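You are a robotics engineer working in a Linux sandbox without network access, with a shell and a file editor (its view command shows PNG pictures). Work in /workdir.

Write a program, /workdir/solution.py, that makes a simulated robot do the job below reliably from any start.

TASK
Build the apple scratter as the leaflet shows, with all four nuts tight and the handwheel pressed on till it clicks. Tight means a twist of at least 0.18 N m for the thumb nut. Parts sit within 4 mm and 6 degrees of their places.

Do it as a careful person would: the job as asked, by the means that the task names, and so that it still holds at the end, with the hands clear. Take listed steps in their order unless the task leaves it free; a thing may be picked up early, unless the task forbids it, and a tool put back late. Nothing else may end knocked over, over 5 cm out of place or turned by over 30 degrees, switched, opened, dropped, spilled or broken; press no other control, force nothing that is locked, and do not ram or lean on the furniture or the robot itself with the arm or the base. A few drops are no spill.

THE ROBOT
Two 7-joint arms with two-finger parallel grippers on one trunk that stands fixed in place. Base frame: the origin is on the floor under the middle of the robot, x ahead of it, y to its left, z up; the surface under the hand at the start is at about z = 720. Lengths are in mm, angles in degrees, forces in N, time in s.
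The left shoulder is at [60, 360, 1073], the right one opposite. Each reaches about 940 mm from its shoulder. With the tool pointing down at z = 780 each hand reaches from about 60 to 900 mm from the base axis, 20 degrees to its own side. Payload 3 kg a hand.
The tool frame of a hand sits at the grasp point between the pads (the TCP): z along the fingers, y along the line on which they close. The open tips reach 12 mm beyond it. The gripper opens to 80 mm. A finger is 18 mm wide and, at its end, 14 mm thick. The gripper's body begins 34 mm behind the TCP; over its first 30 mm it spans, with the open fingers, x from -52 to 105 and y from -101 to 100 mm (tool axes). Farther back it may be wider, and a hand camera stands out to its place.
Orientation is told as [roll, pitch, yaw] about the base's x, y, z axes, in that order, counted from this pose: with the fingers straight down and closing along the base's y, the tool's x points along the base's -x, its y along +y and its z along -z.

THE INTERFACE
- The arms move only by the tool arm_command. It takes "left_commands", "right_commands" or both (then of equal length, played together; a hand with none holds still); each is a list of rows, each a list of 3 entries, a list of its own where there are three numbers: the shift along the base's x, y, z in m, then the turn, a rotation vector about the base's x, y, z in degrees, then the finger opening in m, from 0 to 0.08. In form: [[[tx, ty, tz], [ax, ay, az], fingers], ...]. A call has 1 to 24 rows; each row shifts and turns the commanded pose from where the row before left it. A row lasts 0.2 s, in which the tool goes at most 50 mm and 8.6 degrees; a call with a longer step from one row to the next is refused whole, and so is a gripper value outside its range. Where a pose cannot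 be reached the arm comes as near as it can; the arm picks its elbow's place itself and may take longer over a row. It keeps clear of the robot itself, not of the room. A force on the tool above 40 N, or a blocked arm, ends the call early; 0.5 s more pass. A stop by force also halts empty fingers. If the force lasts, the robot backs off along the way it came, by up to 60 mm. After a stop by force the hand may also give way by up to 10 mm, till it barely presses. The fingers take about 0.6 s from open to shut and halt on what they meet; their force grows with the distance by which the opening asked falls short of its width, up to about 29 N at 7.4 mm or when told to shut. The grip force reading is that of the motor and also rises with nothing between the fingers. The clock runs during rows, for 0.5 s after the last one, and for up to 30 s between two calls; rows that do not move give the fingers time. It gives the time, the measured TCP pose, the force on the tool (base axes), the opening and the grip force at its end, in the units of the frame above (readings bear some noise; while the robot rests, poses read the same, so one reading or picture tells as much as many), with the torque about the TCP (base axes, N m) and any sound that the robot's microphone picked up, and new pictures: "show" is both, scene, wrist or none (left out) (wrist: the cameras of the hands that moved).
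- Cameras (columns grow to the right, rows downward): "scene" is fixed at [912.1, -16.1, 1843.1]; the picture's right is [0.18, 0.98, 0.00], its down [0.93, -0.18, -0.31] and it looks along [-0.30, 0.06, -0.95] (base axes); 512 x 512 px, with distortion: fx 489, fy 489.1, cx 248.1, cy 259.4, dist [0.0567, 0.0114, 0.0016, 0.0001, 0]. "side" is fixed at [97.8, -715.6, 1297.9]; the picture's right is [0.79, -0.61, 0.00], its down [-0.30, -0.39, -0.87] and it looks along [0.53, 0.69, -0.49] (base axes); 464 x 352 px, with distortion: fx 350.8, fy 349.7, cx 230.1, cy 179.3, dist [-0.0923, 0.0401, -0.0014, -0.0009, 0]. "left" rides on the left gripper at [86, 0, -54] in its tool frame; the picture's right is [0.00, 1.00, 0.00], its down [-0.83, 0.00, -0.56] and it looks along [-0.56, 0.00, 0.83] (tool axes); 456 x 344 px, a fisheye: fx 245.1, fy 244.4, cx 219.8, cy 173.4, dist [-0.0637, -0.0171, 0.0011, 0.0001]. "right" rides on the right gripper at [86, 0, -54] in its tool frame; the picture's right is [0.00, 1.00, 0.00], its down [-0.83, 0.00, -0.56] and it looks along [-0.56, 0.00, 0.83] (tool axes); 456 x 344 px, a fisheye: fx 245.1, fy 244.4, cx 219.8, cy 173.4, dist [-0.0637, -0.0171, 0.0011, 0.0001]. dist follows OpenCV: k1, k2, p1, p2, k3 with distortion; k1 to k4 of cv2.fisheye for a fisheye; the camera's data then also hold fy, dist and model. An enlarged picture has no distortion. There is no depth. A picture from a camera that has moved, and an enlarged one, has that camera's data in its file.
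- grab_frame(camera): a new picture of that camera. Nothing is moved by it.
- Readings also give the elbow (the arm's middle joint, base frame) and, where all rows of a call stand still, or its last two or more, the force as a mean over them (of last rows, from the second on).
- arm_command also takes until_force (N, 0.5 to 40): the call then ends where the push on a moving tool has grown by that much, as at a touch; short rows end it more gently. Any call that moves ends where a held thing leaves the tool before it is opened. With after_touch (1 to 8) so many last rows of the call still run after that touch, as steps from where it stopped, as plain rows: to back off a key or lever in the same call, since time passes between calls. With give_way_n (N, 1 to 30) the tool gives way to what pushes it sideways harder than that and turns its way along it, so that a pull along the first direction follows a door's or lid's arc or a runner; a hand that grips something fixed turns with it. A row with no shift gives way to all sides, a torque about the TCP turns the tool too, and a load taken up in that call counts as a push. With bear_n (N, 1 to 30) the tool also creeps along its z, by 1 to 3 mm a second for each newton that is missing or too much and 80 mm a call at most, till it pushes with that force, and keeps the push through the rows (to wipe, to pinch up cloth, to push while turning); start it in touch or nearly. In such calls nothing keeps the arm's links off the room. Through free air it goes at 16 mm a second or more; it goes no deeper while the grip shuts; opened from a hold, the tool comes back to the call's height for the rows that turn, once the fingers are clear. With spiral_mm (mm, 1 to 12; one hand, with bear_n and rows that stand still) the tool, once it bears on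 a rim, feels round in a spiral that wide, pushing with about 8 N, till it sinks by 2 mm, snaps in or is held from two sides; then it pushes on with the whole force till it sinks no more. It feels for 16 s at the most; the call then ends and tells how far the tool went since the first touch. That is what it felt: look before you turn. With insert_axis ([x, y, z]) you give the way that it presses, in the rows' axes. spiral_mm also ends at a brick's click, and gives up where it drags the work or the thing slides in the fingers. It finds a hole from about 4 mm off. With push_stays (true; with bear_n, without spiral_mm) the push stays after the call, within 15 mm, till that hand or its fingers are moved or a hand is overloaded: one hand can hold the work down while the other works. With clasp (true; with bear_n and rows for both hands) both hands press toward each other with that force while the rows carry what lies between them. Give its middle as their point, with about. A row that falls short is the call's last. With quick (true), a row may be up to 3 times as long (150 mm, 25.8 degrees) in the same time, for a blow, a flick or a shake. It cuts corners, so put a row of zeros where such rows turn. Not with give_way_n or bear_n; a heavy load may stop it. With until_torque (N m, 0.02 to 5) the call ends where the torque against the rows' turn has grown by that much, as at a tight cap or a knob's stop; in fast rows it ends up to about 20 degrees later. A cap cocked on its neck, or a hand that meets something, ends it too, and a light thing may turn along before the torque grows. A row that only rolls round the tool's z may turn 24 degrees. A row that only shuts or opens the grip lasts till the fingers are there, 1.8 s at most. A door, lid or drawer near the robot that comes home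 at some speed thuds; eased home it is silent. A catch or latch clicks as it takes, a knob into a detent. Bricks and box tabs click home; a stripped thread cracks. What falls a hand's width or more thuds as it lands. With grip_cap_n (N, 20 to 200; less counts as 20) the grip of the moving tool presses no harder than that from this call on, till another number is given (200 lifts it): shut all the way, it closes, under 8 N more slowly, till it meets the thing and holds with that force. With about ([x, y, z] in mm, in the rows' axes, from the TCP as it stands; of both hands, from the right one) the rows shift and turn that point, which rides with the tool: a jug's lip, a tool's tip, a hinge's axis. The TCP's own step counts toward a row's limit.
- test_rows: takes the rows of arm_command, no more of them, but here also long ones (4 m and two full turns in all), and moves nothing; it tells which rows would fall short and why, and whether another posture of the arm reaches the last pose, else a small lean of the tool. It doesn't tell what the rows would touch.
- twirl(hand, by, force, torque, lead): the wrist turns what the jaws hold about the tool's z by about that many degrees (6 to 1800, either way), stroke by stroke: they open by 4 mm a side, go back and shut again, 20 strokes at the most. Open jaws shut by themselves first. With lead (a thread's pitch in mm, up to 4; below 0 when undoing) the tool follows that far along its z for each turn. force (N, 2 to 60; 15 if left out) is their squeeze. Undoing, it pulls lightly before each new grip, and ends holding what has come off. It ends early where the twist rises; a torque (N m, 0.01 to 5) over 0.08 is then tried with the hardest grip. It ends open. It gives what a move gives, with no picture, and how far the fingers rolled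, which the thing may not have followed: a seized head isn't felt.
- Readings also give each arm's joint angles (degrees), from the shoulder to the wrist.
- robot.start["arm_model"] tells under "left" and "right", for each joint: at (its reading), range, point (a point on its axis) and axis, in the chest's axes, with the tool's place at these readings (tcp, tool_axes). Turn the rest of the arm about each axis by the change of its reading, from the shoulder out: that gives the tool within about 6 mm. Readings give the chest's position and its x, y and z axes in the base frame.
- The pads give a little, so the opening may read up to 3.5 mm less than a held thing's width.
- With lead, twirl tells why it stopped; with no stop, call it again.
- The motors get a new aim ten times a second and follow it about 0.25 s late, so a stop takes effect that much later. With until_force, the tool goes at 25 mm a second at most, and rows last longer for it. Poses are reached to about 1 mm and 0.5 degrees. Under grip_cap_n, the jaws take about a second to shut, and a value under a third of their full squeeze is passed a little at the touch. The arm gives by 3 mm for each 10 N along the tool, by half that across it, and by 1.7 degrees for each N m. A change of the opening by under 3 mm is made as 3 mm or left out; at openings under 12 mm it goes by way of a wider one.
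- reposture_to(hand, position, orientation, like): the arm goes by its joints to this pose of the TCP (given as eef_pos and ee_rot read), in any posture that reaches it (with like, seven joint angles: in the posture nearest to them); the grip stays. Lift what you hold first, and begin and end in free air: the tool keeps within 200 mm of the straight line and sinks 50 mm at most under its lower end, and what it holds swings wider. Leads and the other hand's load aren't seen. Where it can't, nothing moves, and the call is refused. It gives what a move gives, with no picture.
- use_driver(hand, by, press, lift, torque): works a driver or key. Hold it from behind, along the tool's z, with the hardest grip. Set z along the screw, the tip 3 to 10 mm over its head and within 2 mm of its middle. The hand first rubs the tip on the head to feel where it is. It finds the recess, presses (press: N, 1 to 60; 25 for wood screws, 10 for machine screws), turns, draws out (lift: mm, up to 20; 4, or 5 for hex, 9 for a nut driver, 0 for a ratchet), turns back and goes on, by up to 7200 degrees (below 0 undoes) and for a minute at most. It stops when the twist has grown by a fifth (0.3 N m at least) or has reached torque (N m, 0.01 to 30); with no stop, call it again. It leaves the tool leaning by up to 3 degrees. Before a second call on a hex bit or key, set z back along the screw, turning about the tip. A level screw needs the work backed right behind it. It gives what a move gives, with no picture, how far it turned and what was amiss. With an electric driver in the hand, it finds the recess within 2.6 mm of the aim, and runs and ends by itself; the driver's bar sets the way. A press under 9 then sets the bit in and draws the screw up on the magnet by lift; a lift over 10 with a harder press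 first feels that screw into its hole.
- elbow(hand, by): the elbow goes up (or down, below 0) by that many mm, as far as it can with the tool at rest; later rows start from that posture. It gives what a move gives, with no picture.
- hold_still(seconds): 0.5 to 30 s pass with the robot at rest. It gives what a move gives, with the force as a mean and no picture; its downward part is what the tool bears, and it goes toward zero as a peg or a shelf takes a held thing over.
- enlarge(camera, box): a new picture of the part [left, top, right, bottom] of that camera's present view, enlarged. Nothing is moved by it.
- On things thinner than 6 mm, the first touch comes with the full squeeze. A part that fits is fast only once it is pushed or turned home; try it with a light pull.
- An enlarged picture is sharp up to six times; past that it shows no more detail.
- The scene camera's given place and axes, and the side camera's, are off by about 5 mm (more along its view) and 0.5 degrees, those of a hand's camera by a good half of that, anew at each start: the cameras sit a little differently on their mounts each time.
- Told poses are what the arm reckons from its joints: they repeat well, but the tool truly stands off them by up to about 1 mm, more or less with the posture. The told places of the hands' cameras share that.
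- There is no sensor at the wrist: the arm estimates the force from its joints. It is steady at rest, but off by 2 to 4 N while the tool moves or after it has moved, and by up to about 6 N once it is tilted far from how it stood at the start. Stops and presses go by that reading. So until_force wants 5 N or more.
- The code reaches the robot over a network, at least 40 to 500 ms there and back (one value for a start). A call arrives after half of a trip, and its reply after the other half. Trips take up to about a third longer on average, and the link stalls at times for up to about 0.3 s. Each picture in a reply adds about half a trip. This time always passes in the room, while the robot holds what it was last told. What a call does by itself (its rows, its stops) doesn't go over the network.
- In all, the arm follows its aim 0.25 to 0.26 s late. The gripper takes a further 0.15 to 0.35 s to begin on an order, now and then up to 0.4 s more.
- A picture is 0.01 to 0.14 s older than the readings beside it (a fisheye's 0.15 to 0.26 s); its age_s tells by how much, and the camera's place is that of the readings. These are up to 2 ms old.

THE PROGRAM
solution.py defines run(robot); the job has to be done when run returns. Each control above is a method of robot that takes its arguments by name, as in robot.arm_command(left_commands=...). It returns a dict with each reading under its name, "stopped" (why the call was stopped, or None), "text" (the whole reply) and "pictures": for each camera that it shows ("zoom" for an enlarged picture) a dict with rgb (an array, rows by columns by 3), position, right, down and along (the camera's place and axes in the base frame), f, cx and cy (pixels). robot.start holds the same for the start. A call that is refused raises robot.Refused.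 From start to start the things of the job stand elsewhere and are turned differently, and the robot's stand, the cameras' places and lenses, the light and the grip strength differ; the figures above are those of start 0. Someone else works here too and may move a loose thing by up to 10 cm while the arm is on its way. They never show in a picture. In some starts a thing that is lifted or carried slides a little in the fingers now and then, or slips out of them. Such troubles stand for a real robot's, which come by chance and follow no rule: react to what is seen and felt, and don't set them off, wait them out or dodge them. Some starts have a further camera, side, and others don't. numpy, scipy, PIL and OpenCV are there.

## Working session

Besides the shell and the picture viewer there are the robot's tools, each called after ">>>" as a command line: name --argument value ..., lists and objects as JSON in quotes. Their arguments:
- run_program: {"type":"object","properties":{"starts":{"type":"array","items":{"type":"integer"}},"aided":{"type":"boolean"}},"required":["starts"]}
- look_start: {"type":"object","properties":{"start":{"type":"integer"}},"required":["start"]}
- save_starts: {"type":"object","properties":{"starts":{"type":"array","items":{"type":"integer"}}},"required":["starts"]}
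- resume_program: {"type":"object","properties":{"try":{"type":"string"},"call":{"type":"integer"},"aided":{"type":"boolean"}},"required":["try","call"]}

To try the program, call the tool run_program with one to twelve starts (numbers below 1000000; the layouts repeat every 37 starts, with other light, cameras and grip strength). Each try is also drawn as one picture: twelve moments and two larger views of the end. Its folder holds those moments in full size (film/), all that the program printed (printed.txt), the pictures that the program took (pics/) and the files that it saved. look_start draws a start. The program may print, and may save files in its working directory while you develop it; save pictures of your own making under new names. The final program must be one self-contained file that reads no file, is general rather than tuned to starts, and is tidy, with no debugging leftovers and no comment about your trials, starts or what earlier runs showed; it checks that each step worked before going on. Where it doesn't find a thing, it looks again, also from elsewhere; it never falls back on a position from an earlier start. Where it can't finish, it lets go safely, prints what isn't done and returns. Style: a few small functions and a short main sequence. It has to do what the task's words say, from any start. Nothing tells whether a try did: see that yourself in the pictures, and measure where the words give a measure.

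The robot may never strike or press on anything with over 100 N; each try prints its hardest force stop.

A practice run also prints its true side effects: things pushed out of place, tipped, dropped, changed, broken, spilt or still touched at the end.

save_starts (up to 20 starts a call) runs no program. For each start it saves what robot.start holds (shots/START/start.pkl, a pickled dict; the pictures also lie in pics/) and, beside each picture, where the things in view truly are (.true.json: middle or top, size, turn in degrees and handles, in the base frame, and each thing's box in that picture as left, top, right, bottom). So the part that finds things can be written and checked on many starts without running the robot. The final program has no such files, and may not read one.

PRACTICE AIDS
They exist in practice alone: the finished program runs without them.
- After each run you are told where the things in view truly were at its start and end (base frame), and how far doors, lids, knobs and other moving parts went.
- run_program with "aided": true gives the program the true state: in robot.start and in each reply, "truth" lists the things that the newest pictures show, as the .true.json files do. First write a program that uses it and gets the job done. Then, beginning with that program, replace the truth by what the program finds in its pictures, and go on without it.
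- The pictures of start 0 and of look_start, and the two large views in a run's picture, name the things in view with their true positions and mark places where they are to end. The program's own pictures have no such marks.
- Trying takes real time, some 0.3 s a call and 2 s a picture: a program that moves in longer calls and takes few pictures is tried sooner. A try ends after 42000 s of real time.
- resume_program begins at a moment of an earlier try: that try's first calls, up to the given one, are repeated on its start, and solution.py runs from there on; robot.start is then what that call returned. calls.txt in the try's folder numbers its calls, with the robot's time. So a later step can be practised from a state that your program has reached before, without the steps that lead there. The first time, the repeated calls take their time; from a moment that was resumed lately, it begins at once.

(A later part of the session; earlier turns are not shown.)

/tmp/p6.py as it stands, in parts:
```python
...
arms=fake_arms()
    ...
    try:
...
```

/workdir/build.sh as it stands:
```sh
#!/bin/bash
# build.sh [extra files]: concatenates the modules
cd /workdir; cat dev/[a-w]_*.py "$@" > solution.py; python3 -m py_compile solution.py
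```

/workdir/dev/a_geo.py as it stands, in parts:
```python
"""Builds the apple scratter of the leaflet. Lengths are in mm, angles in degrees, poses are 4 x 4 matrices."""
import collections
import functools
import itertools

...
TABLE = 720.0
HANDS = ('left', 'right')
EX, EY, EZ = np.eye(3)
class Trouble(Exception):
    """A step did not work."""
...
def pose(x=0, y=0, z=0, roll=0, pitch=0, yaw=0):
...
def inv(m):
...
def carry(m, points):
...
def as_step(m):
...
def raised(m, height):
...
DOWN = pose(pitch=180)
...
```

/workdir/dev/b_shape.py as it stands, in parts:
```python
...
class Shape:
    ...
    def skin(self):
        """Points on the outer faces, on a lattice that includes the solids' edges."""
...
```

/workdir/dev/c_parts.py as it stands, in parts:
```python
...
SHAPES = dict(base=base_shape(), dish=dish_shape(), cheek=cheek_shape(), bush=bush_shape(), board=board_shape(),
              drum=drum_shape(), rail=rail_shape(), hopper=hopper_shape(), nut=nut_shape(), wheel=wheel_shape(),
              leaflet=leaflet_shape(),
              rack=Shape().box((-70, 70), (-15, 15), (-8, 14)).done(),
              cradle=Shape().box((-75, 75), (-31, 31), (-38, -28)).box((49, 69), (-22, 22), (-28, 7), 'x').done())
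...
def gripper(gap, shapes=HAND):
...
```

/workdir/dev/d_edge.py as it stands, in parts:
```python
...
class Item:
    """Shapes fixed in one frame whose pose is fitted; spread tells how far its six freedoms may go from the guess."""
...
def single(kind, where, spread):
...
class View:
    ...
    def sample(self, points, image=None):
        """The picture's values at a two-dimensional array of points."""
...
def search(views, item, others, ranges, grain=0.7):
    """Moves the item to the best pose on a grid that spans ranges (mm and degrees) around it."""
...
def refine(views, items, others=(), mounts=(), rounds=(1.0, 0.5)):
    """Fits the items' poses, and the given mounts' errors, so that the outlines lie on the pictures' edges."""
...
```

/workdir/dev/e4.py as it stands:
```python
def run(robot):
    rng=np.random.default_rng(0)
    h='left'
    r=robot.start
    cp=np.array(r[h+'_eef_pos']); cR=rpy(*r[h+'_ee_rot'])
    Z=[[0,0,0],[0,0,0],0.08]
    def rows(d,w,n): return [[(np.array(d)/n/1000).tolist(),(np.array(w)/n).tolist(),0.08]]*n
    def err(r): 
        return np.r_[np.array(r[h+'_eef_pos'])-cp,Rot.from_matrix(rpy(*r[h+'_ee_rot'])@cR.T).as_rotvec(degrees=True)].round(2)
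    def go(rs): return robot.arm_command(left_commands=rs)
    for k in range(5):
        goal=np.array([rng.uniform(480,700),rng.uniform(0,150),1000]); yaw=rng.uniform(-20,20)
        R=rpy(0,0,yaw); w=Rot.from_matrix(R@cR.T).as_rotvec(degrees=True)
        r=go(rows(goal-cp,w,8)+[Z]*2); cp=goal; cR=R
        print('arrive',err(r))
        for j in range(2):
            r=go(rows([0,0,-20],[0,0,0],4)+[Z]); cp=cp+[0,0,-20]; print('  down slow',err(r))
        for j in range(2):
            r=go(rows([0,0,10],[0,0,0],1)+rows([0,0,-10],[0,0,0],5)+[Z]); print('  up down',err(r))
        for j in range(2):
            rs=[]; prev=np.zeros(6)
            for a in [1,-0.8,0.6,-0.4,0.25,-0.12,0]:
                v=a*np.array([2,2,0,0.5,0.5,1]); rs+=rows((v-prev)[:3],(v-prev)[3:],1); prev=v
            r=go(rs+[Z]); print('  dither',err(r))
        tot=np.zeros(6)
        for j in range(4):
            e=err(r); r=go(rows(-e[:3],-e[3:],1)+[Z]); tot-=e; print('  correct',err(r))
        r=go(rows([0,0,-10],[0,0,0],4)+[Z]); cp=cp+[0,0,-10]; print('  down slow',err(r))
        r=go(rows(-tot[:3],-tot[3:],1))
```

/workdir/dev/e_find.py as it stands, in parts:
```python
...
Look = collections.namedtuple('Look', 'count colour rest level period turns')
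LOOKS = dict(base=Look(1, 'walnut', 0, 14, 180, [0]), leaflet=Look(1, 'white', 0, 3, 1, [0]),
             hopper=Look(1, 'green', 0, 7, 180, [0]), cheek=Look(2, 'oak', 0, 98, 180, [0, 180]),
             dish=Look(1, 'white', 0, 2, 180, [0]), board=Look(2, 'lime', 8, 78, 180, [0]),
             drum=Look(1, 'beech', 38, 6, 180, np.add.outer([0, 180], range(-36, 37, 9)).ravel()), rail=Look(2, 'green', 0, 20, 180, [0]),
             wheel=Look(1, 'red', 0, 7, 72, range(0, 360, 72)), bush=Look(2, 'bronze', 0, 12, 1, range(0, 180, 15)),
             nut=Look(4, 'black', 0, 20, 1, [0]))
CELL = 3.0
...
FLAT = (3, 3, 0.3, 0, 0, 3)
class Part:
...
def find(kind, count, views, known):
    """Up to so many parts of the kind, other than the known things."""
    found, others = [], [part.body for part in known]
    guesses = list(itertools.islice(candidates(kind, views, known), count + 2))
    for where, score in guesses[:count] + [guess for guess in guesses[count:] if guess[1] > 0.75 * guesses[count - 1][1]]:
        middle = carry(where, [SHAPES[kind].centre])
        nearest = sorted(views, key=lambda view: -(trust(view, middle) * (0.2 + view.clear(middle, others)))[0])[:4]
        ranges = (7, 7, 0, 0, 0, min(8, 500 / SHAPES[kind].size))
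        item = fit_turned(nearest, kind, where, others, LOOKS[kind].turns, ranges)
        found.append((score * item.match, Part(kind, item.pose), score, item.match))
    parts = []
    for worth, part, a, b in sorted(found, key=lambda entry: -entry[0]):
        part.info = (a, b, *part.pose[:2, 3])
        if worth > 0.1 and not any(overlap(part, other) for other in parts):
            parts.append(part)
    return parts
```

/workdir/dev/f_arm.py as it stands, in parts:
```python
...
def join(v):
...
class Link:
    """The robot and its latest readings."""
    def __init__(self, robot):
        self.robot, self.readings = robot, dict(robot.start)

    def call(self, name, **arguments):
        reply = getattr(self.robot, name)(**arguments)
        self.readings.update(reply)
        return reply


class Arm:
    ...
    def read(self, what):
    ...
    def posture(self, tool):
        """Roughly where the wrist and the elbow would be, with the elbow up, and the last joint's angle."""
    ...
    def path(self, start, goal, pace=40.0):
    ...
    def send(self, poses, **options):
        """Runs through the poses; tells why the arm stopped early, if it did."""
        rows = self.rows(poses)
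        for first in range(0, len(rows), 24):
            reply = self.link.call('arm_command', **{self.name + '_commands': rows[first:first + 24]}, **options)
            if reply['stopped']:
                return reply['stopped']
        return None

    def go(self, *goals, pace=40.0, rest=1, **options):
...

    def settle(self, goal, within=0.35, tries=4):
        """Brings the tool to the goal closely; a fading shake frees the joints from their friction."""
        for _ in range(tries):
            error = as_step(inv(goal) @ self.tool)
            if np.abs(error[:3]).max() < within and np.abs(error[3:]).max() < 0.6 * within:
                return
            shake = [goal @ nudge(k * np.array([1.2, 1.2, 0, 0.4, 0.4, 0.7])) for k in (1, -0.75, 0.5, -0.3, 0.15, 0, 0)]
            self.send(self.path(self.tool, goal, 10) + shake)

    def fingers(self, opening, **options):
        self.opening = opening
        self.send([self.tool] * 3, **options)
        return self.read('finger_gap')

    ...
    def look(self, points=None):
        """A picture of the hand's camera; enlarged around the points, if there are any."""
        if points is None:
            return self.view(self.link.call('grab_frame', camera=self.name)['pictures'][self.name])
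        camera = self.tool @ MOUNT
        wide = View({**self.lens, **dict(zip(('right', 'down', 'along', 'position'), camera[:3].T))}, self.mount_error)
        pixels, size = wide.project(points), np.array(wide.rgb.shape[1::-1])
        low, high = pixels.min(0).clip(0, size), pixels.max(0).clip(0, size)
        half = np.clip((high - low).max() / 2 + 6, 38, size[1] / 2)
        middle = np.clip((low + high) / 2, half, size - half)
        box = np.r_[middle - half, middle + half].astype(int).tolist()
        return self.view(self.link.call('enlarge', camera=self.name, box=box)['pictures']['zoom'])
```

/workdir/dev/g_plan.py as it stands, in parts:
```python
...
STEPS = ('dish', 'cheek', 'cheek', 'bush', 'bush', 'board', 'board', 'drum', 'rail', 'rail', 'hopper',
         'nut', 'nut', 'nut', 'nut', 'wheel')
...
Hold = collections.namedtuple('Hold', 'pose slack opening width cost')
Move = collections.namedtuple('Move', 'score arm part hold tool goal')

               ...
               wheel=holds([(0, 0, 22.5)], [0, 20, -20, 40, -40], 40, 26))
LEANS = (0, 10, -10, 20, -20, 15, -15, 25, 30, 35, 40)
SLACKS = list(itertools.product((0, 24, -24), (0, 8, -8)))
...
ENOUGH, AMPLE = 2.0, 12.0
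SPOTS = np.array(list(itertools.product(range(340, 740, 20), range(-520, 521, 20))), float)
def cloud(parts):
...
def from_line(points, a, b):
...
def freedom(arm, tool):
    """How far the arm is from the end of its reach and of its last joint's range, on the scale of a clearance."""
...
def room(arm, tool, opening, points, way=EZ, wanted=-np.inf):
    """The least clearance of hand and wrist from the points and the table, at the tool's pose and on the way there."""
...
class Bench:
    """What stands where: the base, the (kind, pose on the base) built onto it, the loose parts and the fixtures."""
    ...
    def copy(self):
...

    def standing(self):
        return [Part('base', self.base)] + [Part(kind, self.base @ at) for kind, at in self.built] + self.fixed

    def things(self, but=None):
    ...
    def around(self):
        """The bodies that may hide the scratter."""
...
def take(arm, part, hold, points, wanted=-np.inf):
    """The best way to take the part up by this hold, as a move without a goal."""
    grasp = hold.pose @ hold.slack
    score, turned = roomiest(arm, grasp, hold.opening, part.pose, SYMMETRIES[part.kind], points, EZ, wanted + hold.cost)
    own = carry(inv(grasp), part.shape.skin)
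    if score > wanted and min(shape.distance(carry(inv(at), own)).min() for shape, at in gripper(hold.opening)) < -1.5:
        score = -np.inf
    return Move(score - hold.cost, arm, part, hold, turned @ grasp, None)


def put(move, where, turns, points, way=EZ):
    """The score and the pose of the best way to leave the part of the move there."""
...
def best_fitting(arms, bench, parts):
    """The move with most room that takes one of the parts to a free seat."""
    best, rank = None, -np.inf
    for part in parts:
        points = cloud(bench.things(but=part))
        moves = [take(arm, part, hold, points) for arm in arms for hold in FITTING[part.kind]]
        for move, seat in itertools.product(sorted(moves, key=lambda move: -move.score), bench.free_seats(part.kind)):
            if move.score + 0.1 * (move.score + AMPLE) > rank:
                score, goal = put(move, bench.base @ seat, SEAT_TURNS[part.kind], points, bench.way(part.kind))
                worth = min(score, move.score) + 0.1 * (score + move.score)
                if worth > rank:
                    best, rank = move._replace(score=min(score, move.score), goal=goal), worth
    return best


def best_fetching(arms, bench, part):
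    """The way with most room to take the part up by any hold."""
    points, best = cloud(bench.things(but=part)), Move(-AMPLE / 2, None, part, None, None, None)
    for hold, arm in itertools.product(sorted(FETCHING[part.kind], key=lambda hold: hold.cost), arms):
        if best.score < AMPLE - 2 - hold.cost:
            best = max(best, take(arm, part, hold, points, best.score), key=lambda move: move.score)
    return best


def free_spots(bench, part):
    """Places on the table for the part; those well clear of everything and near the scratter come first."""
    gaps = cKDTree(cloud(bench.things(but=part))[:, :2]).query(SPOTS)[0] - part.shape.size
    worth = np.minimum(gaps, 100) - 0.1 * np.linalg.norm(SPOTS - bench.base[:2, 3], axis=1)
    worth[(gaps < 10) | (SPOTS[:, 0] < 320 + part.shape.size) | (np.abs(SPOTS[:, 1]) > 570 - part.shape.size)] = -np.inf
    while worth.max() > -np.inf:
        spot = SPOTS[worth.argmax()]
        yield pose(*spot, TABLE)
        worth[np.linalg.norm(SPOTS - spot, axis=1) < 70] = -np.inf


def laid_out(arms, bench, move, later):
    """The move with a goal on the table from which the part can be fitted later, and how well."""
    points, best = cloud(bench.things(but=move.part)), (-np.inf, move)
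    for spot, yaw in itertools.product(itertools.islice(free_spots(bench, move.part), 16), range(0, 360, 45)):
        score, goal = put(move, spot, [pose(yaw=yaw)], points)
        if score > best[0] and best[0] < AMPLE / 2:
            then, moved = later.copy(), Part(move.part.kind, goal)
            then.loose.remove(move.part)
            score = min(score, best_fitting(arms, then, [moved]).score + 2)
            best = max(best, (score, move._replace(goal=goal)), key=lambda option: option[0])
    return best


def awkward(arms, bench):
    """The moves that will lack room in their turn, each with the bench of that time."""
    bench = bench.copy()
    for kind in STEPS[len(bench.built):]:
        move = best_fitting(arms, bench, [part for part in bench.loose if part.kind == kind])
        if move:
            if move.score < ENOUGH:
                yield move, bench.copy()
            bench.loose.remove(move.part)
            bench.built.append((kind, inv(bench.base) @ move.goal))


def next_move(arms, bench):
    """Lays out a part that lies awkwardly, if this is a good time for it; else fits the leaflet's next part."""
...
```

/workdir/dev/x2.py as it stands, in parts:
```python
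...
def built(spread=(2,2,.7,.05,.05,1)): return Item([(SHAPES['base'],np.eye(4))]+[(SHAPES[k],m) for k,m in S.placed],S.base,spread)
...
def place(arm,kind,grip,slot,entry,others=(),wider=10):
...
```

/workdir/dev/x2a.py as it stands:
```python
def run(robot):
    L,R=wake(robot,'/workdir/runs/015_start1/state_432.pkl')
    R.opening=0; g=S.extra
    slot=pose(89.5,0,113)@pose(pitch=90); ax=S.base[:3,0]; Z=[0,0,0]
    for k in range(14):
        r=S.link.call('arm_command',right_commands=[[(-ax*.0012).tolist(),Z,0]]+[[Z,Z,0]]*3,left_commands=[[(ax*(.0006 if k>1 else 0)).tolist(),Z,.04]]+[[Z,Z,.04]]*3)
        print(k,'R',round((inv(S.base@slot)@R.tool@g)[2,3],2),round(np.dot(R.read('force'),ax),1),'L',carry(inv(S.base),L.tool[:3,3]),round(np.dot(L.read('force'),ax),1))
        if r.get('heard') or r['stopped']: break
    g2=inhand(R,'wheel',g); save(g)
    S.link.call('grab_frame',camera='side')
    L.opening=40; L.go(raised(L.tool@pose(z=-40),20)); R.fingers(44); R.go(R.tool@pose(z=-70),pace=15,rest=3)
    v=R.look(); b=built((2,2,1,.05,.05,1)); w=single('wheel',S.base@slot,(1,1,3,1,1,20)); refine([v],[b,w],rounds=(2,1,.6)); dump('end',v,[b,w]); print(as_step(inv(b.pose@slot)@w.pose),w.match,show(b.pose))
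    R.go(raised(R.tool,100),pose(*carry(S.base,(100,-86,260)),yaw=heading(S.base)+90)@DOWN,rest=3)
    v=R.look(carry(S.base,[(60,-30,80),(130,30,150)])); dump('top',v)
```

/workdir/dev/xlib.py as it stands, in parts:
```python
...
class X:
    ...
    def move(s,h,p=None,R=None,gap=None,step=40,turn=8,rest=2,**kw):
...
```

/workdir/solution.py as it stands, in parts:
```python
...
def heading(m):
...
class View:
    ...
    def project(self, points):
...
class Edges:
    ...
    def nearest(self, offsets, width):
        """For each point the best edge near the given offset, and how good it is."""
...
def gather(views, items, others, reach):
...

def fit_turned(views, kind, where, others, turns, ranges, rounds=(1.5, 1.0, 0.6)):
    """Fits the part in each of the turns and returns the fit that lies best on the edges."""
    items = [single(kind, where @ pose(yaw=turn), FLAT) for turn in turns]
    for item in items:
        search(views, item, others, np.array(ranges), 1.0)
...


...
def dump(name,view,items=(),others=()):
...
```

```bash
cd /workdir && python3 - <<'E'
s=open('dev/g_plan.py').read()
a=s.index("def free_spots"); b=s.index("def awkward")
s=s[:a]+'''def free_spots(bench, part):
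    """Poses on the table for the part; those well clear of everything and near the scratter come first."""
    tree, low = cKDTree(cloud(bench.things(but=part))[:, :2]), part.shape.skin[:, :2]
    footprint = low[np.unique((low / 20).round(), axis=0, return_index=True)[1]]
    yaws = np.arange(0, 360, 45)
    prints = np.array([SPOTS[:, None] + footprint @ pose(yaw=-yaw)[:2, :2] for yaw in yaws])
    gaps = tree.query(prints)[0].min(2)
    worth = np.minimum(gaps, 100) - 0.1 * np.linalg.norm(SPOTS - bench.base[:2, 3], axis=1)
    worth[(gaps < 25) | (prints[..., 0].min(2) < 315) | (np.abs(prints[..., 1]).max(2) > 560)] = -np.inf
    while worth.max() > -np.inf:
        turn, spot = np.unravel_index(worth.argmax(), worth.shape)
        yield pose(*SPOTS[spot], TABLE, yaw=yaws[turn])
        worth[turn, np.linalg.norm(SPOTS - SPOTS[spot], axis=1) < 70] = -np.inf


def laid_out(arms, bench, move, later):
    """How well the part can be laid down where it is easy to fit later, and the move with that goal."""
    points, best = cloud(bench.things(but=move.part)), (-np.inf, move)
    for spot in itertools.islice(free_spots(bench, move.part), 120):
        score, goal = put(move, spot, [np.eye(4)], points)
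        if score > best[0]:
            then = later.copy()
            then.loose.remove(move.part)
            score = min(score, best_fitting(arms, then, [Part(move.part.kind, goal)]).score + 3)
            best = max(best, (score, move._replace(goal=goal)), key=lambda option: option[0])
        if best[0] > AMPLE / 2:
            break
    return best


'''+s[b:]
s=s.replace("LEANS = (0, 10, -10, 20, -20, 15, -15, 25, 30, 35, 40)","LEANS = (0, 10, -10, 20, -20, 15, -15, 25, -25, 30, 35, 40)")
s=s.replace("Move = collections.namedtuple('Move', 'score arm part hold tool goal')","Move = collections.namedtuple('Move', 'score arm part hold tool goal seat', defaults=[None] * 4)")
s=s.replace("turned @ grasp, None)","turned @ grasp)").replace("Move(-AMPLE / 2, None, part, None, None, None)","Move(-AMPLE / 2, None, part)")
s=s.replace("move._replace(score=min(score, move.score), goal=goal), worth","move._replace(score=min(score, move.score), goal=goal, seat=inv(bench.base) @ goal), worth")
s=s.replace("bench.built.append((kind, inv(bench.base) @ move.goal))","bench.built.append((kind, move.seat))")
open('dev/g_plan.py','w').write(s)

s=open('dev/e_find.py').read()
s=s.replace("found.append((score * item.match, Part(kind, item.pose), score, item.match))","found.append((score * item.match, Part(kind, item.pose)))")
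s=s.replace("for worth, part, a, b in sorted","for worth, part in sorted").replace("        part.info = (a, b, *part.pose[:2, 3])\n","")
s=s.replace("            parts.append(part)\n    return parts","            parts.append(part)\n    return parts[:count]")
s=s.replace("             drum=Look(1, 'beech', 38, 6, 180, np.add.outer([0, 180], range(-36, 37, 9)).ravel()), rail=Look(2, 'green', 0, 20, 180, [0]),\n             wheel=Look(1, 'red', 0, 7, 72, range(0, 360, 72)), bush=Look(2, 'bronze', 0, 12, 1, range(0, 180, 15)),\n             nut=Look(4, 'black', 0, 20, 1, [0]))",
"             drum=Look(1, 'beech', 38, 6, 180, [*range(-36, 37, 9), *range(144, 217, 9)]),\n             rail=Look(2, 'green', 0, 20, 180, [0]), wheel=Look(1, 'red', 0, 7, 72, range(0, 360, 72)),\n             bush=Look(2, 'bronze', 0, 12, 1, range(0, 180, 15)), nut=Look(4, 'black', 0, 20, 1, [0]))")
open('dev/e_find.py','w').write(s)

s=open('dev/f_arm.py').read()
s=s.replace("""        self.robot, self.readings = robot, dict(robot.start)
""","""        self.robot, self.readings, self.sounds = robot, dict(robot.start), ''
""").replace("""        self.readings.update(reply)
""","""        self.readings.update(reply)
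        self.sounds += str(reply.get('heard') or '')
""")
s=s.replace("""    def settle(self""","""    def must_go(self, *goals, **options):
        stopped = self.go(*goals, **options)
        if stopped:
            raise Trouble(f'the {self.name} hand was stopped: {stopped}')

    def reaches(self, *goals):
        reply = self.link.call('test_rows', **{self.name + '_commands': self.rows(goals)})
        return 'every row is in reach' in reply['text']

    def settle(self""")
s=s.replace("""        half = np.clip((high - low).max() / 2 + 6, 38, size[1] / 2)
""","""        half = max((high - low).max() / 2 + 6, 38)
        if half > size[1] / 2:
            return self.look()
""").replace("enlarged around the points, if there are any","enlarged around the points, if they leave room for that")
open('dev/f_arm.py','w').write(s)
E
cat > dev/h_look.py <<'E'


# ---------------------------------------------------------------- looking round

def withdraw(arm, height=1010):
    """Backs the hand out the way it came, then lifts it above everything."""
    if arm.way[2] < 1:
        arm.go(pose(*70 * arm.way) @ arm.tool, pace=15)
    arm.way = EZ
    if arm.tool[2, 3] < height:
        arm.must_go(raised(arm.tool, height - arm.tool[2, 3]), pace=30, rest=0)


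def park(arm):
    goal = pose(400, 480 * arm.side, 1080) @ DOWN
    if np.abs(as_step(inv(goal) @ arm.tool)).max() > 10:
        withdraw(arm)
        arm.opening = 80
        arm.must_go(goal, pace=48)


def alone(arms, arm):
    """Gets the other arm out of this one's way."""
    park(arms[arms[0] is arm])
    withdraw(arm, 0)
    return arm


def views_from(arm, stations):
    withdraw(arm)
    arm.opening, views = 80, []
    for station in stations:
        arm.must_go(station @ DOWN, pace=48, rest=3)
        views.append(arm.look())
    return views


def tour(arms, attempt):
    """Pictures of the whole bench; each attempt looks from other places."""
    yaw, ahead = ((0, 0), (-150, 20), (-70, 50), (70, 50))[attempt % 4]
    return [view for arm in arms for view in views_from(alone(arms, arm), [
        pose(x + ahead, arm.side * y, 1080, yaw=arm.side * yaw) for x, y in ((360, 430), (640, 430), (640, 110), (360, 110))])]


def calibrate(arms, base):
    """Both cameras look down on the base from four sides, which tells how they sit on their mounts."""
    views = [view for arm in arms[::-1] for view in views_from(alone(arms, arm), [
        pose(*base[:2, 3], 1010, yaw=arm.side * yaw) for yaw in (80, 0, -80, -160)])]
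    item = single('base', base, (3, 3, 0, 0, 0, 3))
    refine(views, [item], (), [arm.mount_error for arm in arms], rounds=(5, 4, 3, 2, 1.5, 1, 0.7))
    return item.pose, views


def by_name_plate(arm, base):
    """The base's pose, turned so that the bright name plate lies at -y."""
    for turned in sorted((base, base @ pose(yaw=180)), key=lambda where: abs(carry(where, (0, -190, 0))[0] - 470)):
        views_from(arm, [turned @ pose(0, -190, 290, yaw=90)])
        view = arm.look(carry(turned, [(-82, -105, 0), (82, -105, 20)]))
        middle, ends = (view.sample(carry(turned, np.stack(np.meshgrid(x, -105, np.arange(7, 16)), -1)[0]))[..., 1].mean()
                        for x in (np.arange(-36, 37), np.r_[-78:-52, 53:79]))
        if middle + 6 > 1.3 * (ends + 6):
            return turned
        if middle + 6 < 1.15 * (ends + 6):
            return turned @ pose(yaw=180)
    raise Trouble('the name plate was not made out')


def find_loose(bench, views):
    """Finds the parts that are still to be fitted; tells whether all of them were found."""
    bench.loose, wanted = [], collections.Counter(STEPS[len(bench.built):])
    for kind in LOOKS:
        if wanted[kind]:
            bench.loose += find(kind, wanted[kind], views, bench.standing(stands=False) + bench.loose)
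    for part in bench.loose:
        stand = dict(board='rack', drum='cradle').get(part.kind)
        if stand and not any(np.linalg.norm((other.pose - part.pose)[:3, 3]) < 15 for other in bench.fixed):
            bench.fixed.append(Part(stand, part.pose))
    return len(bench.loose) == sum(wanted.values())


def first_survey(arms):
    for attempt in range(4):
        views = tour(arms, attempt)
        for base in find('base', 1, views, []):
            where, close = calibrate(arms, base.pose)
            bench = Bench(by_name_plate(arms[0], where))
            bench.fixed = find('leaflet', 1, views + close, bench.standing())
            if not find_loose(bench, views + close):
                survey(arms, bench, attempt + 1)
            return bench
    raise Trouble('the base was not found')


def survey(arms, bench, attempt):
    """Looks the bench over anew, and from elsewhere too while something is missing."""
    views = []
    for more in range(3):
        views += tour(arms, attempt + more)
        scratter = bench.scratter(FLAT)
        search(views, scratter, [], np.array([12, 12, 0, 0, 0, 4]), 1.5)
        refine(views, [scratter], rounds=(2, 1))
        bench.stand(scratter.pose)
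        if find_loose(bench, views):
            return
E
cat > dev/i_act.py <<'E'


# ---------------------------------------------------------------- taking and placing parts

# How far from its seat a part first meets the scratter.
ENTRY = dict(dish=5, cheek=141, bush=26, board=60, drum=36, rail=41, hopper=19, nut=11, wheel=20.5)
THREAD_TOP, PITCH = 7.3, 1.25
SURE = 0.45


class Load:
    """A part in the fingers: its pose in the tool's frame, the gap that it leaves, and where it came from."""

    def __init__(self, kind, grip, width, home):
        self.kind, self.shape, self.grip, self.width, self.home = kind, SHAPES[kind], grip, width, home


def travel(arm, bench, goal):
    """Up, across above everything near the way, and down to the goal."""
    start, points = arm.tool, cloud(bench.things())
    bulk = [carry(at, shape.corners) for shape, at in gripper(80)]
    bulk += [carry(arm.load.grip, arm.load.shape.corners)] if arm.load else []
    offsets = np.vstack([np.vstack([np.vstack(bulk) @ tool[:3, :3].T, arm.posture(tool)[0] - tool[:3, 3]])
                         for tool in [start] + arm.path(start, goal)])
    near = from_line(points[:, :2], start[:2, 3], goal[:2, 3]) < np.linalg.norm(offsets[:, :2], axis=1).max() + 50
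    height = max(points[near, 2].max(initial=TABLE + 50) - offsets[:, 2].min() + 20, goal[2, 3])
    over_start, over_goal = (raised(m, max(0, height - m[2, 3])) for m in (start, goal))
    arm.must_go(over_start, over_start, over_goal, over_goal, goal, pace=32, rest=3)


def sight(arm, part, others):
    """Measures from close by where the part lies."""
    view = arm.look(carry(part.pose, part.shape.corners))
    item = single(part.kind, part.pose, (3, 3, 0.3, 0, 0, 3 * (part.kind != 'nut')))
    search([view], item, others, np.array([6, 6, 0, 0, 0, min(5, 300 / part.shape.size) * (part.kind != 'nut')]))
    item.guess = item.pose
    refine([view], [item], others)
    if item.match < SURE:
        raise Trouble(f'the {part.kind} is not where it was')
    part.pose = item.pose


def check_grip(arm):
    if abs(arm.read('finger_gap') + 0.8 - arm.load.width) > min(3.5, arm.load.width - 1.5):
        kind, arm.load = arm.load.kind, None
        raise Trouble(f'the {kind} is not in the fingers')


def feel(arm, others):
    """Measures how the load lies in the fingers; tells by how much it has slid."""
    check_grip(arm)
    load, tool = arm.load, arm.tool
    view = arm.look(carry(tool @ load.grip, load.shape.corners))
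    still, slid = (Item([(load.shape, load.grip)], tool, (2, 1, 2, 0.5, 3, 0.7)) for _ in range(2))
    search([view], slid, others, np.array([7, 0, 5, 0, 9, 0]), 1.0)
    slid.guess = slid.pose
    for item in (still, slid):
        refine([view], [item], others, rounds=(2, 1, 0.5))
    shift = inv(tool) @ (slid if slid.match > still.match + 0.02 else still).pose
    load.grip = shift @ load.grip
    return np.abs(as_step(shift)).max()


def pick(bench, move):
    arm, part, hold = move.arm, move.part, move.hold
    others, grasp = [other.body for other in bench.things(but=part)], inv(part.pose) @ move.tool
    arm.opening = hold.opening
    travel(arm, bench, raised(move.tool, 70))
    sight(arm, part, others)
    tool = part.pose @ grasp
    if not arm.reaches(tool) or arm.go(raised(tool, 25), until_force=8) or arm.settle(raised(tool, 25), 0.5) \
            or arm.go(tool, pace=4, rest=2, until_force=6):
        arm.failed.append(move.tool)
        raise Trouble(f'the hand does not get at the {part.kind}')
    if part.kind == 'drum':
        arm.fingers(14)
        arm.go(tool @ pose(x=5.3), pace=2, rest=2)
    arm.fingers(0)
    arm.load = Load(part.kind, inv(arm.tool) @ tool @ inv(hold.pose), hold.width, tool @ inv(hold.pose))
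    check_grip(arm)
    bench.loose.remove(part)
    arm.must_go(raised(arm.tool, 30), pace=8, rest=3)
    feel(arm, others)


def release(arm):
    arm.fingers(min(80, arm.load.width + 12))
    arm.load = None


def lay_down(arm, bench, where):
    """Puts the load on the table, or back into its stand."""
    load = arm.load
    travel(arm, bench, raised(where, 45) @ inv(load.grip))
    feel(arm, [other.body for other in bench.things()])
    arm.settle(raised(where, 25) @ inv(load.grip), 0.6)
    arm.go(raised(where, -2) @ inv(load.grip), pace=4, until_force=6)
    bench.loose.append(Part(load.kind, where))
    release(arm)
    arm.must_go(raised(arm.tool, 70), pace=20, rest=3)
    sight(arm, bench.loose[-1], [other.body for other in bench.things(but=bench.loose[-1])])


def over_seat(arm, bench, seat, height):
    """The tool's pose that holds the load so far out of its seat."""
    return pose(*height * bench.way(arm.load.kind)) @ bench.base @ seat @ inv(arm.load.grip)


def off_seat(arm, bench, seat):
    return (arm.tool @ arm.load.grip - bench.base @ seat)[:3, 3] @ bench.way(arm.load.kind)


def aim(arm, bench, seat, height, ranges=None):
    """Holds the load before its seat and measures both the load and the scratter in one picture."""
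    arm.settle(over_seat(arm, bench, seat, height))
    view, load = arm.look(), arm.load
    scratter, held = bench.scratter(), Item([(load.shape, load.grip)], arm.tool, (0.7, 0.3, 0.7, 0.1, 1, 0.3))
    if ranges:
        search([view], scratter, bench.around() + held.bodies, np.array(ranges), 1.0)
        scratter.guess = scratter.pose
    refine([view], [scratter, held], bench.around(), rounds=(2, 1, 0.6))
    if scratter.match < SURE:
        raise Trouble('the scratter is not where it was')
    bench.stand(scratter.pose)
    load.grip = inv(arm.tool) @ held.pose @ load.grip


def insert(arm, bench, seat):
    """Takes the load into its seat; where it lands on a rim, tries again a little aside."""
    kind, others = arm.load.kind, [thing.body for thing in bench.things()]
    entry, end = ENTRY[kind], dict(nut=THREAD_TOP, wheel=3).get(kind, 0)
    travel(arm, bench, over_seat(arm, bench, seat, entry + (55 if kind == 'wheel' else 20)))
    arm.way = bench.way(kind)
    feel(arm, others)
    aim(arm, bench, seat, entry + 15, (6, 6, 0, 0, 0, 2))
    for aside in ((0, 0), (0, 0), (0.6, 0), (-0.6, 0), (0, 0.6), (0, -0.6)):
        aim(arm, bench, seat, entry + 5)
        aim(arm, bench, seat, entry + 5)
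        target = seat @ pose(*aside)
        arm.settle(over_seat(arm, bench, target, entry + 3))
        stopped = arm.go(over_seat(arm, bench, target, entry - 4), pace=2, rest=2, until_force=6)
        if not stopped and feel(arm, others) < 2 and kind != 'nut':
            arm.go(pose(*(end - 3 - off_seat(arm, bench, seat)) * arm.way) @ arm.tool, pace=5, until_force=8)
        feel(arm, others)
        if off_seat(arm, bench, seat) < end + 2:
            return
        arm.must_go(pose(*(entry + 5 - off_seat(arm, bench, seat)) * arm.way) @ arm.tool, until_force=15)
        feel(arm, others)
    raise Trouble(f'the {kind} does not go in')


def seen_off_seat(arm, bench, kind, seat, spread, points=None):
    """By a new picture, the step from its seat to where the part is, and how well it was made out."""
    view, scratter, item = arm.look(points), bench.scratter(), single(kind, bench.base @ seat, spread)
    refine([view], [scratter, item], bench.around(), rounds=(2, 1, 0.6))
    return as_step(inv(scratter.pose @ seat) @ item.pose), item.match


def confirm(arm, bench, kind, seat):
    """Lets go of the fitted part, draws back and looks whether it sits in its place."""
    release(arm)
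    arm.must_go(pose(*70 * arm.way) @ arm.tool, pace=15, rest=3)
    arm.way = EZ
    step, match = seen_off_seat(arm, bench, kind, seat, (2, 2, 2, 1, 1, 1))
    if match < 0.7 * SURE or np.linalg.norm(step[:3]) > 3.8 or np.linalg.norm(step[3:]) > 5:
        raise Trouble(f'the {kind} does not sit in its place')
    bench.built.append((kind, seat))


# ---------------------------------------------------------------- nuts and handwheel

def on_nut(bench, seat, height, yaw):
    """The tool's pose on a nut that is so high above its seat; at yaw 0 the camera is on the outer side."""
    return bench.base @ pose(*seat[:2, 3], seat[2, 3] + height + 23, yaw=yaw - 90 * np.sign(seat[1, 3])) @ DOWN


def window(arm, bench, seat):
    """The yaws from which and to which the hand can turn the nut, clear of the funnel."""
    yaws = [yaw for yaw in range(45, -46, -5) if freedom(arm, on_nut(bench, seat, 0, yaw)) > 1.5]
    return (yaws[0], yaws[-1]) if yaws else (0, 0)


def start_nut(arm, bench, seat):
    """Turns the held nut onto the first thread and lets go of it."""
    now = as_step(inv(on_nut(bench, seat, 0, 0)) @ arm.tool)[5]
    arm.go(arm.tool @ pose(yaw=max(0, -window(arm, bench, seat)[1] - now)))
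    release(arm)
    bench.built.append(('nut', seat))
    bench.untight = [seat, THREAD_TOP]


def nut_height(arm, bench):
    """Measures how high the nut still stands above its seat."""
    seat, height = bench.untight
    view = arm.look(carry(bench.base @ seat, list(itertools.product((-22, 22), (-22, 22), (-12, 32)))))
    rest = Bench(bench.base, bench.built[:-1]).scratter((1, 1, 0.7, 0.05, 0.05, 0.3))
    nut = single('nut', bench.base @ raised(seat, height), (0.4, 0.4, 2, 0, 0, 0))
    refine([view], [rest, nut], rounds=(2, 1, 0.5))
    if nut.match < SURE:
        raise Trouble('the nut is not on its rod')
    bench.untight[1] = (nut.pose - rest.pose @ seat)[2, 3]
    return bench.untight[1]


def strokes(sweep, count):
    """Rows that grip the nut, turn it, let go, turn back and follow it down."""
    zero, turns = [0, 0, 0], [[0, 0, sweep / 4]] * 4
    return ([[zero, zero, 0]] + [[zero, np.negative(turn).tolist(), 0] for turn in turns] + [[zero, zero, 0.034]]
            + [[zero, turn, 0.034] for turn in turns] + [[[0, 0, -PITCH * sweep / 360e3], zero, 0.034]]) * count


def tighten(arms, bench):
    """Runs the nut down, watching it sink, and then twists it tight."""
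    seat = bench.untight[0]
    arm = alone(arms, max(arms, key=lambda arm: np.subtract(*window(arm, bench, seat)) + 35 * (arm.tool[2, 3] < 950)))
    first, last = window(arm, bench, seat)
    arm.opening = 34
    if np.linalg.norm((arm.tool - on_nut(bench, seat, THREAD_TOP, 0))[:3, 3]) > 10:
        travel(arm, bench, on_nut(bench, seat, 40, first))
        arm.must_go(on_nut(bench, seat, THREAD_TOP, first), until_force=8)
    for _ in range(50):
        arm.settle(on_nut(bench, seat, max(0, bench.untight[1]), first), 0.6)
        count = min(2, int((nut_height(arm, bench) - 0.7) / (PITCH * (first - last) / 360)))
        if count > 0:
            arm.link.call('arm_command', **{arm.name + '_commands': strokes(first - last, count)})
            continue
        reply = arm.link.call('twirl', hand=arm.name, by=min(60, first - last), lead=PITCH, torque=0.3)
        if 'torque asked for' in str(reply['stopped']):
            arm.must_go(raised(arm.tool, 40), pace=15)
            bench.untight = []
            return
    raise Trouble('the nut does not get tight')


def back_up(arm, bench):
    """Sets the open fingertips against the cheek opposite the handwheel."""
    points, way = cloud(bench.things()), -bench.base[:3, 0]
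    tools = [bench.base @ pose(-70, 0, 110, pitch=-lean) @ pose(z=12, yaw=yaw) @ DOWN
             for lean in (60, 50, 70, 40) for yaw in (0, 180)]
    tool = max(tools, key=lambda tool: room(arm, pose(*20 * way) @ tool, 40, points, way))
    arm.opening = 40
    travel(arm, bench, pose(*50 * way) @ tool)
    arm.way = way
    arm.must_go(pose(*16 * way) @ tool, pace=10, rest=2)
    arm.go(pose(*2 * way) @ tool, pace=2, until_force=5)


def press_wheel(arms, arm, bench):
    """Presses the wheel on against the other hand, a little harder each time, till it clicks."""
    other, link = arms[arms[0] is arm], arm.link
    link.sounds = ''
    back_up(other, bench)
    for _ in range(18):
        rows = {hand.name + '_commands': hand.rows([pose(*-0.9 * hand.way) @ hand.tool] * 4) for hand in arms}
        stopped = link.call('arm_command', **rows)['stopped']
        if stopped or 'snap' in link.sounds:
            break
    arm.go(pose(*2 * arm.way) @ arm.tool) if 'snap' not in link.sounds else None
    if 'snap' not in link.sounds:
        raise Trouble('the handwheel did not click')
    link.call('arm_command', **{hand.name + '_commands': hand.rows([pose(*3 * hand.way) @ hand.tool] * 3) for hand in arms})
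    withdraw(other)
E
cat > dev/j_main.py <<'E'


# ---------------------------------------------------------------- the job

def carry_out(arms, bench, move):
    arm, kind = alone(arms, move.arm), move.part.kind
    pick(bench, move)
    if move.seat is None:
        return lay_down(arm, bench, move.goal)
    insert(arm, bench, move.seat)
    if kind == 'nut':
        return start_nut(arm, bench, move.seat)
    if kind == 'wheel':
        press_wheel(arms, arm, bench)
    confirm(arm, bench, kind, move.seat)


def build(arms, bench):
    for _ in range(3 * len(STEPS)):
        if bench.untight:
            tighten(arms, bench)
        elif len(bench.built) < len(STEPS):
            carry_out(arms, bench, next_move(arms, bench))


def clear_hands(arms, bench):
    """Puts back what a hand still holds, and parks both arms."""
    for arm in sorted(arms, key=lambda arm: arm.load is not None):
        with contextlib.suppress(Trouble, arm.link.robot.Refused):
            if arm.load:
                check_grip(arm)
                withdraw(arm)
                lay_down(arm, bench, arm.load.home)
        with contextlib.suppress(Trouble, arm.link.robot.Refused):
            park(arm)


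def run(robot):
    link, bench = Link(robot), None
    arms = [Arm(link, name) for name in HANDS]
    for attempt in range(10):
        try:
            if bench:
                survey(arms, bench, attempt - 1)
            bench = bench or first_survey(arms)
            build(arms, bench)
        except (Trouble, robot.Refused) as trouble:
            print('Trouble:', trouble)
        clear_hands(arms, bench)
        undone = ['a tight nut'] * bool(bench and bench.untight) + list(STEPS[len(bench.built) if bench else 0:])
        if not undone:
            return print('The scratter is built.')
    print('Not done:', ', '.join(undone))
E
python3 - <<'E'
s=open('/workdir/dev/a_geo.py').read().replace("import collections\n","import collections\nimport contextlib\n"); open('/workdir/dev/a_geo.py','w').write(s)
s=open('/workdir/dev/g_plan.py').read()
s=s.replace("""    def standing(self):
        return [Part('base', self.base)] + [Part(kind, self.base @ at) for kind, at in self.built] + self.fixed
""","""    def standing(self, stands=True):
        fixed = [part for part in self.fixed if stands or part.kind == 'leaflet']
        return [Part('base', self.base)] + [Part(kind, self.base @ at) for kind, at in self.built] + fixed
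""")
open('/workdir/dev/g_plan.py','w').write(s)
E
cat runs/016_start1/printed.txt | tail -30; ls runs/016_start1
```

```text
0 R 0.76 5.2 L [-83.51   0.46 115.73] -2.3
1 R 0.51 6.4 L [-83.8    0.52 115.73] -3.1
2 R 0.45 8.6 L [-83.47   0.66 116.63] -4.3
3 R 0.1 9.6 L [-83.86   0.74 116.63] -5.2
4 R -0.03 11.6 L [-84.33   0.94 116.43] -7.5
5 R -0.17 13.2 L [-84.39   1.16 116.03] -8.7
6 R -0.3 14.9 L [-84.3    1.55 115.83] -11.2
7 R -0.42 16.1 L [-84.3    1.55 115.73] -11.3
8 R -0.42 17.9 L [-84.3    1.55 115.63] -12.5
9 R -0.75 19.9 L [-84.4    2.08 116.13] -13.9
   [444] arm_command stopped=None {'heard': 'snap'}
10 R -1.46 20.5 L [-84.36   1.76 115.53] -14.0
   in hand moved [-0.15  0.15 -0.32  0.1  -0.07  0.11] 0.76 0.4
saved 445
[ 0.12  0.47 -1.23  0.08 -0.04 -0.35] 0.7462842505256956 (549.2 5.5 720.5 | 0.01 -0.02 -77.81)
calls.txt
d001_held.png
d002_end.png
d003_top.png
film
film.png
pics
printed.txt
solution.py
state_445.pkl
```

```bash
cd /workdir && python3 - <<'E'
s=open('dev/i_act.py').read()
s=s.replace("""    if not arm.reaches(tool) or arm.go(raised(tool, 25), until_force=8) or arm.settle(raised(tool, 25), 0.5) \\
            or arm.go(tool, pace=4, rest=2, until_force=6):
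        arm.failed.append(move.tool)
""","""    if not (arm.reaches(tool) and descend(arm, tool)):
        arm.failed.append(move.tool)
""")
s=s.replace("def pick(bench, move):",'''def descend(arm, tool):
    """Comes down to the pose, feeling for anything in the way; tells whether it got there."""
    if arm.go(raised(tool, 22), until_force=8):
        return False
    arm.settle(raised(tool, 22), 0.5)
    return not arm.go(tool, pace=4, rest=2, until_force=7)


def pick(bench, move):''')
s=s.replace("if not stopped and feel(arm, others) < 2 and kind != 'nut':","if not stopped and feel(arm, others) < 2:").replace("wheel=3)","wheel=4)")
a=s.index("def press_wheel")
s=s[:a]+'''def close_in(arms, distance):
    """Moves both hands toward what lies between them; the one that only backs it goes less far."""
    rows = {arm.name + '_commands': arm.rows([pose(*-distance * (1 if arm.load else 0.65) * arm.way) @ arm.tool] * 4)
            for arm in arms}
    return arms[0].link.call('arm_command', **rows)['stopped']


def press_wheel(arms, arm, bench):
    """Presses the wheel on against the other hand, a little harder each time, till it clicks."""
    other, link, depth = arms[arms[0] is arm], arm.link, 0
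    link.sounds = ''
    back_up(other, bench)
    while 'snap' not in link.sounds and depth < 40 and abs(np.dot(arm.read('force'), arm.way)) < 36:
        depth += 1.5
        if close_in(arms, 1.5):
            depth = 0
            break
    close_in(arms, -depth - 2)
    withdraw(other)
    if 'snap' not in link.sounds:
        raise Trouble('the handwheel did not click')
'''
open('dev/i_act.py','w').write(s)
E
cat > dev/xlog.py <<'E'


import pickle, time, sys, traceback
np.set_printoptions(suppress=True,precision=2,linewidth=220)
_log=open('log.txt','w',buffering=1); _S=dict(n=0,calls=0,t=0,link=None,arms=None,bench=None)
def log(*a): print(f'[{_S["calls"]} {_S["t"]:.0f}s]',*a,file=_log)
def show(m): return '(%.1f %.1f %.1f | %.1f %.1f %.1f)'%(*m[:3,3],*Rotation.from_matrix(m[:3,:3]).as_euler('xyz',degrees=True))
def draw(view,items,others=(),label=''):
    im=(255*(view.rgb[:,:,::-1]/255)**.75).astype(np.uint8).copy()
    for e in gather([view],items,others,2):
        w=e.nearest(np.zeros(e.count),max(0.4,e.pixel))[1]
        for q,k in zip(view.project(e.points),w):
            cv2.circle(im,(int(q[0]*16),int(q[1]*16)),12,(255,255,0) if k>.4 else (255,0,255),-1,cv2.LINE_AA,4)
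    cv2.putText(im,label,(3,14),0,.45,(0,255,255))
    return im
_call=Link.call
def _logged(self,name,**a):
    r=_call(self,name,**a)
    _S['calls']+=1; _S['t']=r.get('time_s',_S['t'])
    if name not in('enlarge','test_rows') and (r.get('stopped') or r.get('heard')):
        h='left' if 'left_commands' in a or a.get('hand')=='left' else 'right'
        log('     ',name,'in',[f.name for f in traceback.extract_stack()[-5:-1] if f.name not in('send','go','w')][-2:],'STOP',str(r.get('stopped'))[:90],'heard',r.get('heard'),'F',r.get(h+'_force'),'T',r.get(h+'_ft_torque'),'at',r.get(h+'_eef_pos'))
    if name=='test_rows' and 'every row' not in r['text']: log('      test_rows',r['text'][:200])
    return r
Link.call=_logged
_refine=refine
def refine(views,items,others=(),mounts=(),rounds=(1.0,0.5)):
    before=[i.pose.copy() for i in items]
    _refine(views,items,others,mounts,rounds)
    f=sys._getframe(1); who=f.f_code.co_name
    if who=='fit_turned': return
    if who=='feel':
        if f.f_locals['item'] is f.f_locals['still']: return
        items=[f.f_locals['still'],f.f_locals['slid']]; before=[f.f_locals['tool']]*2; who+=' gap %.1f'%f.f_locals['arm'].read('finger_gap')
    if who=='sight': before=[f.f_locals['part'].pose]
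    if who=='aim': before=[f.f_locals['bench'].base,before[1]]
    _S['n']+=1
    log(f'   #{_S["n"]} {who}',*[f'{as_step(inv(b)@i.pose)} m={i.match:.2f}/{i.seen:.2f}' for b,i in zip(before,items)],*[as_step(m.pose) for m in mounts])
    if len(views)==1: cv2.imwrite(f'd{_S["n"]:03d}.jpg',draw(views[0],items[-1:] if who.startswith('feel') else items,others,f'{_S["n"]} {who}'),[1,88])
def _wrap(name,before=None,after=None):
    real=globals()[name]
    def w(*a,**k):
        if before: before(*a,**k)
        try: r=real(*a,**k)
        except Trouble as e:
            if not getattr(e,'seen',0): e.seen=1; log('TROUBLE in',name,e); _state()
            raise
        if after: after(r,*a,**k)
        return r
    globals()[name]=w
def _state():
    b,arms=_S['bench'],_S['arms']
    if b: pickle.dump(dict(base=b.base,built=b.built,untight=b.untight,loose=[(p.kind,p.pose) for p in b.loose],fixed=[(p.kind,p.pose) for p in b.fixed],mounts=[a.mount_error.pose for a in arms],shifts=[a.shifts for a in arms],openings=[a.opening for a in arms]),open(f'state_{_S["calls"]}.pkl','wb'))
def _co(arms,bench,m):
    _S.update(arms=arms,bench=bench); _state()
    log(f'{"FIT" if m.seat is not None else "STAGE"} {m.part.kind} {m.arm.name} score {m.score:.1f} from {show(m.part.pose)} tool {show(m.tool@DOWN)} open {m.hold.opening} to {show(m.goal)}')
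_wrap('carry_out',_co)
_wrap('tighten',lambda arms,b:(_state(),log('TIGHTEN',b.untight[0][:2,3],[window(a,b,b.untight[0]) for a in arms])))
_wrap('nut_height',after=lambda r,*a:log('      height %.2f'%r))
_wrap('off_seat',after=lambda r,arm,b,seat:log('      off seat',as_step(inv(b.base@seat)@arm.tool@arm.load.grip),'F',arm.read('force')))
_wrap('close_in',after=lambda r,arms,d:log('      close_in',d,[round(float(np.dot(a.read('force'),a.way)),1) for a in arms]))
def _fl(r,b,views):
    log('FOUND',r,'base',show(b.base),' '.join(f'{p.kind}({p.pose[0,3]:.0f},{p.pose[1,3]:.0f},{heading(p.pose):.0f})' for p in b.loose+b.fixed))
    if not r or b.built: pickle.dump([dict(picture={**v.lens,'rgb':np.uint8(v.rgb)},mount=v.mount_error.pose) for v in views],open(f'views_{_S["calls"]}.pkl','wb'))
_wrap('find_loose',after=_fl)
for _n in ('next_move','survey','first_survey','lay_down','park'): _wrap(_n)
_run=run
def run(robot):
    t=time.process_time(); _run(robot); log('END cpu %.0f'%(time.process_time()-t))
E
./build.sh dev/xlog.py && (time (python3 /tmp/p6.py 0 6 20 > /tmp/o1 2>&1 & python3 /tmp/p6.py 2 5 9 16 > /tmp/o2 2>&1; wait)); cat /tmp/o1 /tmp/o2; python3 -m pyflakes solution.py 2>&1 | head
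```

```text
0  n c r n n 33s/3
6  r c b r 41s/3
20  c n b n 34s/4
2  b b 28s/3
5  b b w n n n 36s/3
9  n w 31s/3
16  17s/1
python3.13: No module named pyflakes
real	1m51.848s
user	3m38.559s
sys	0m0.206s
```

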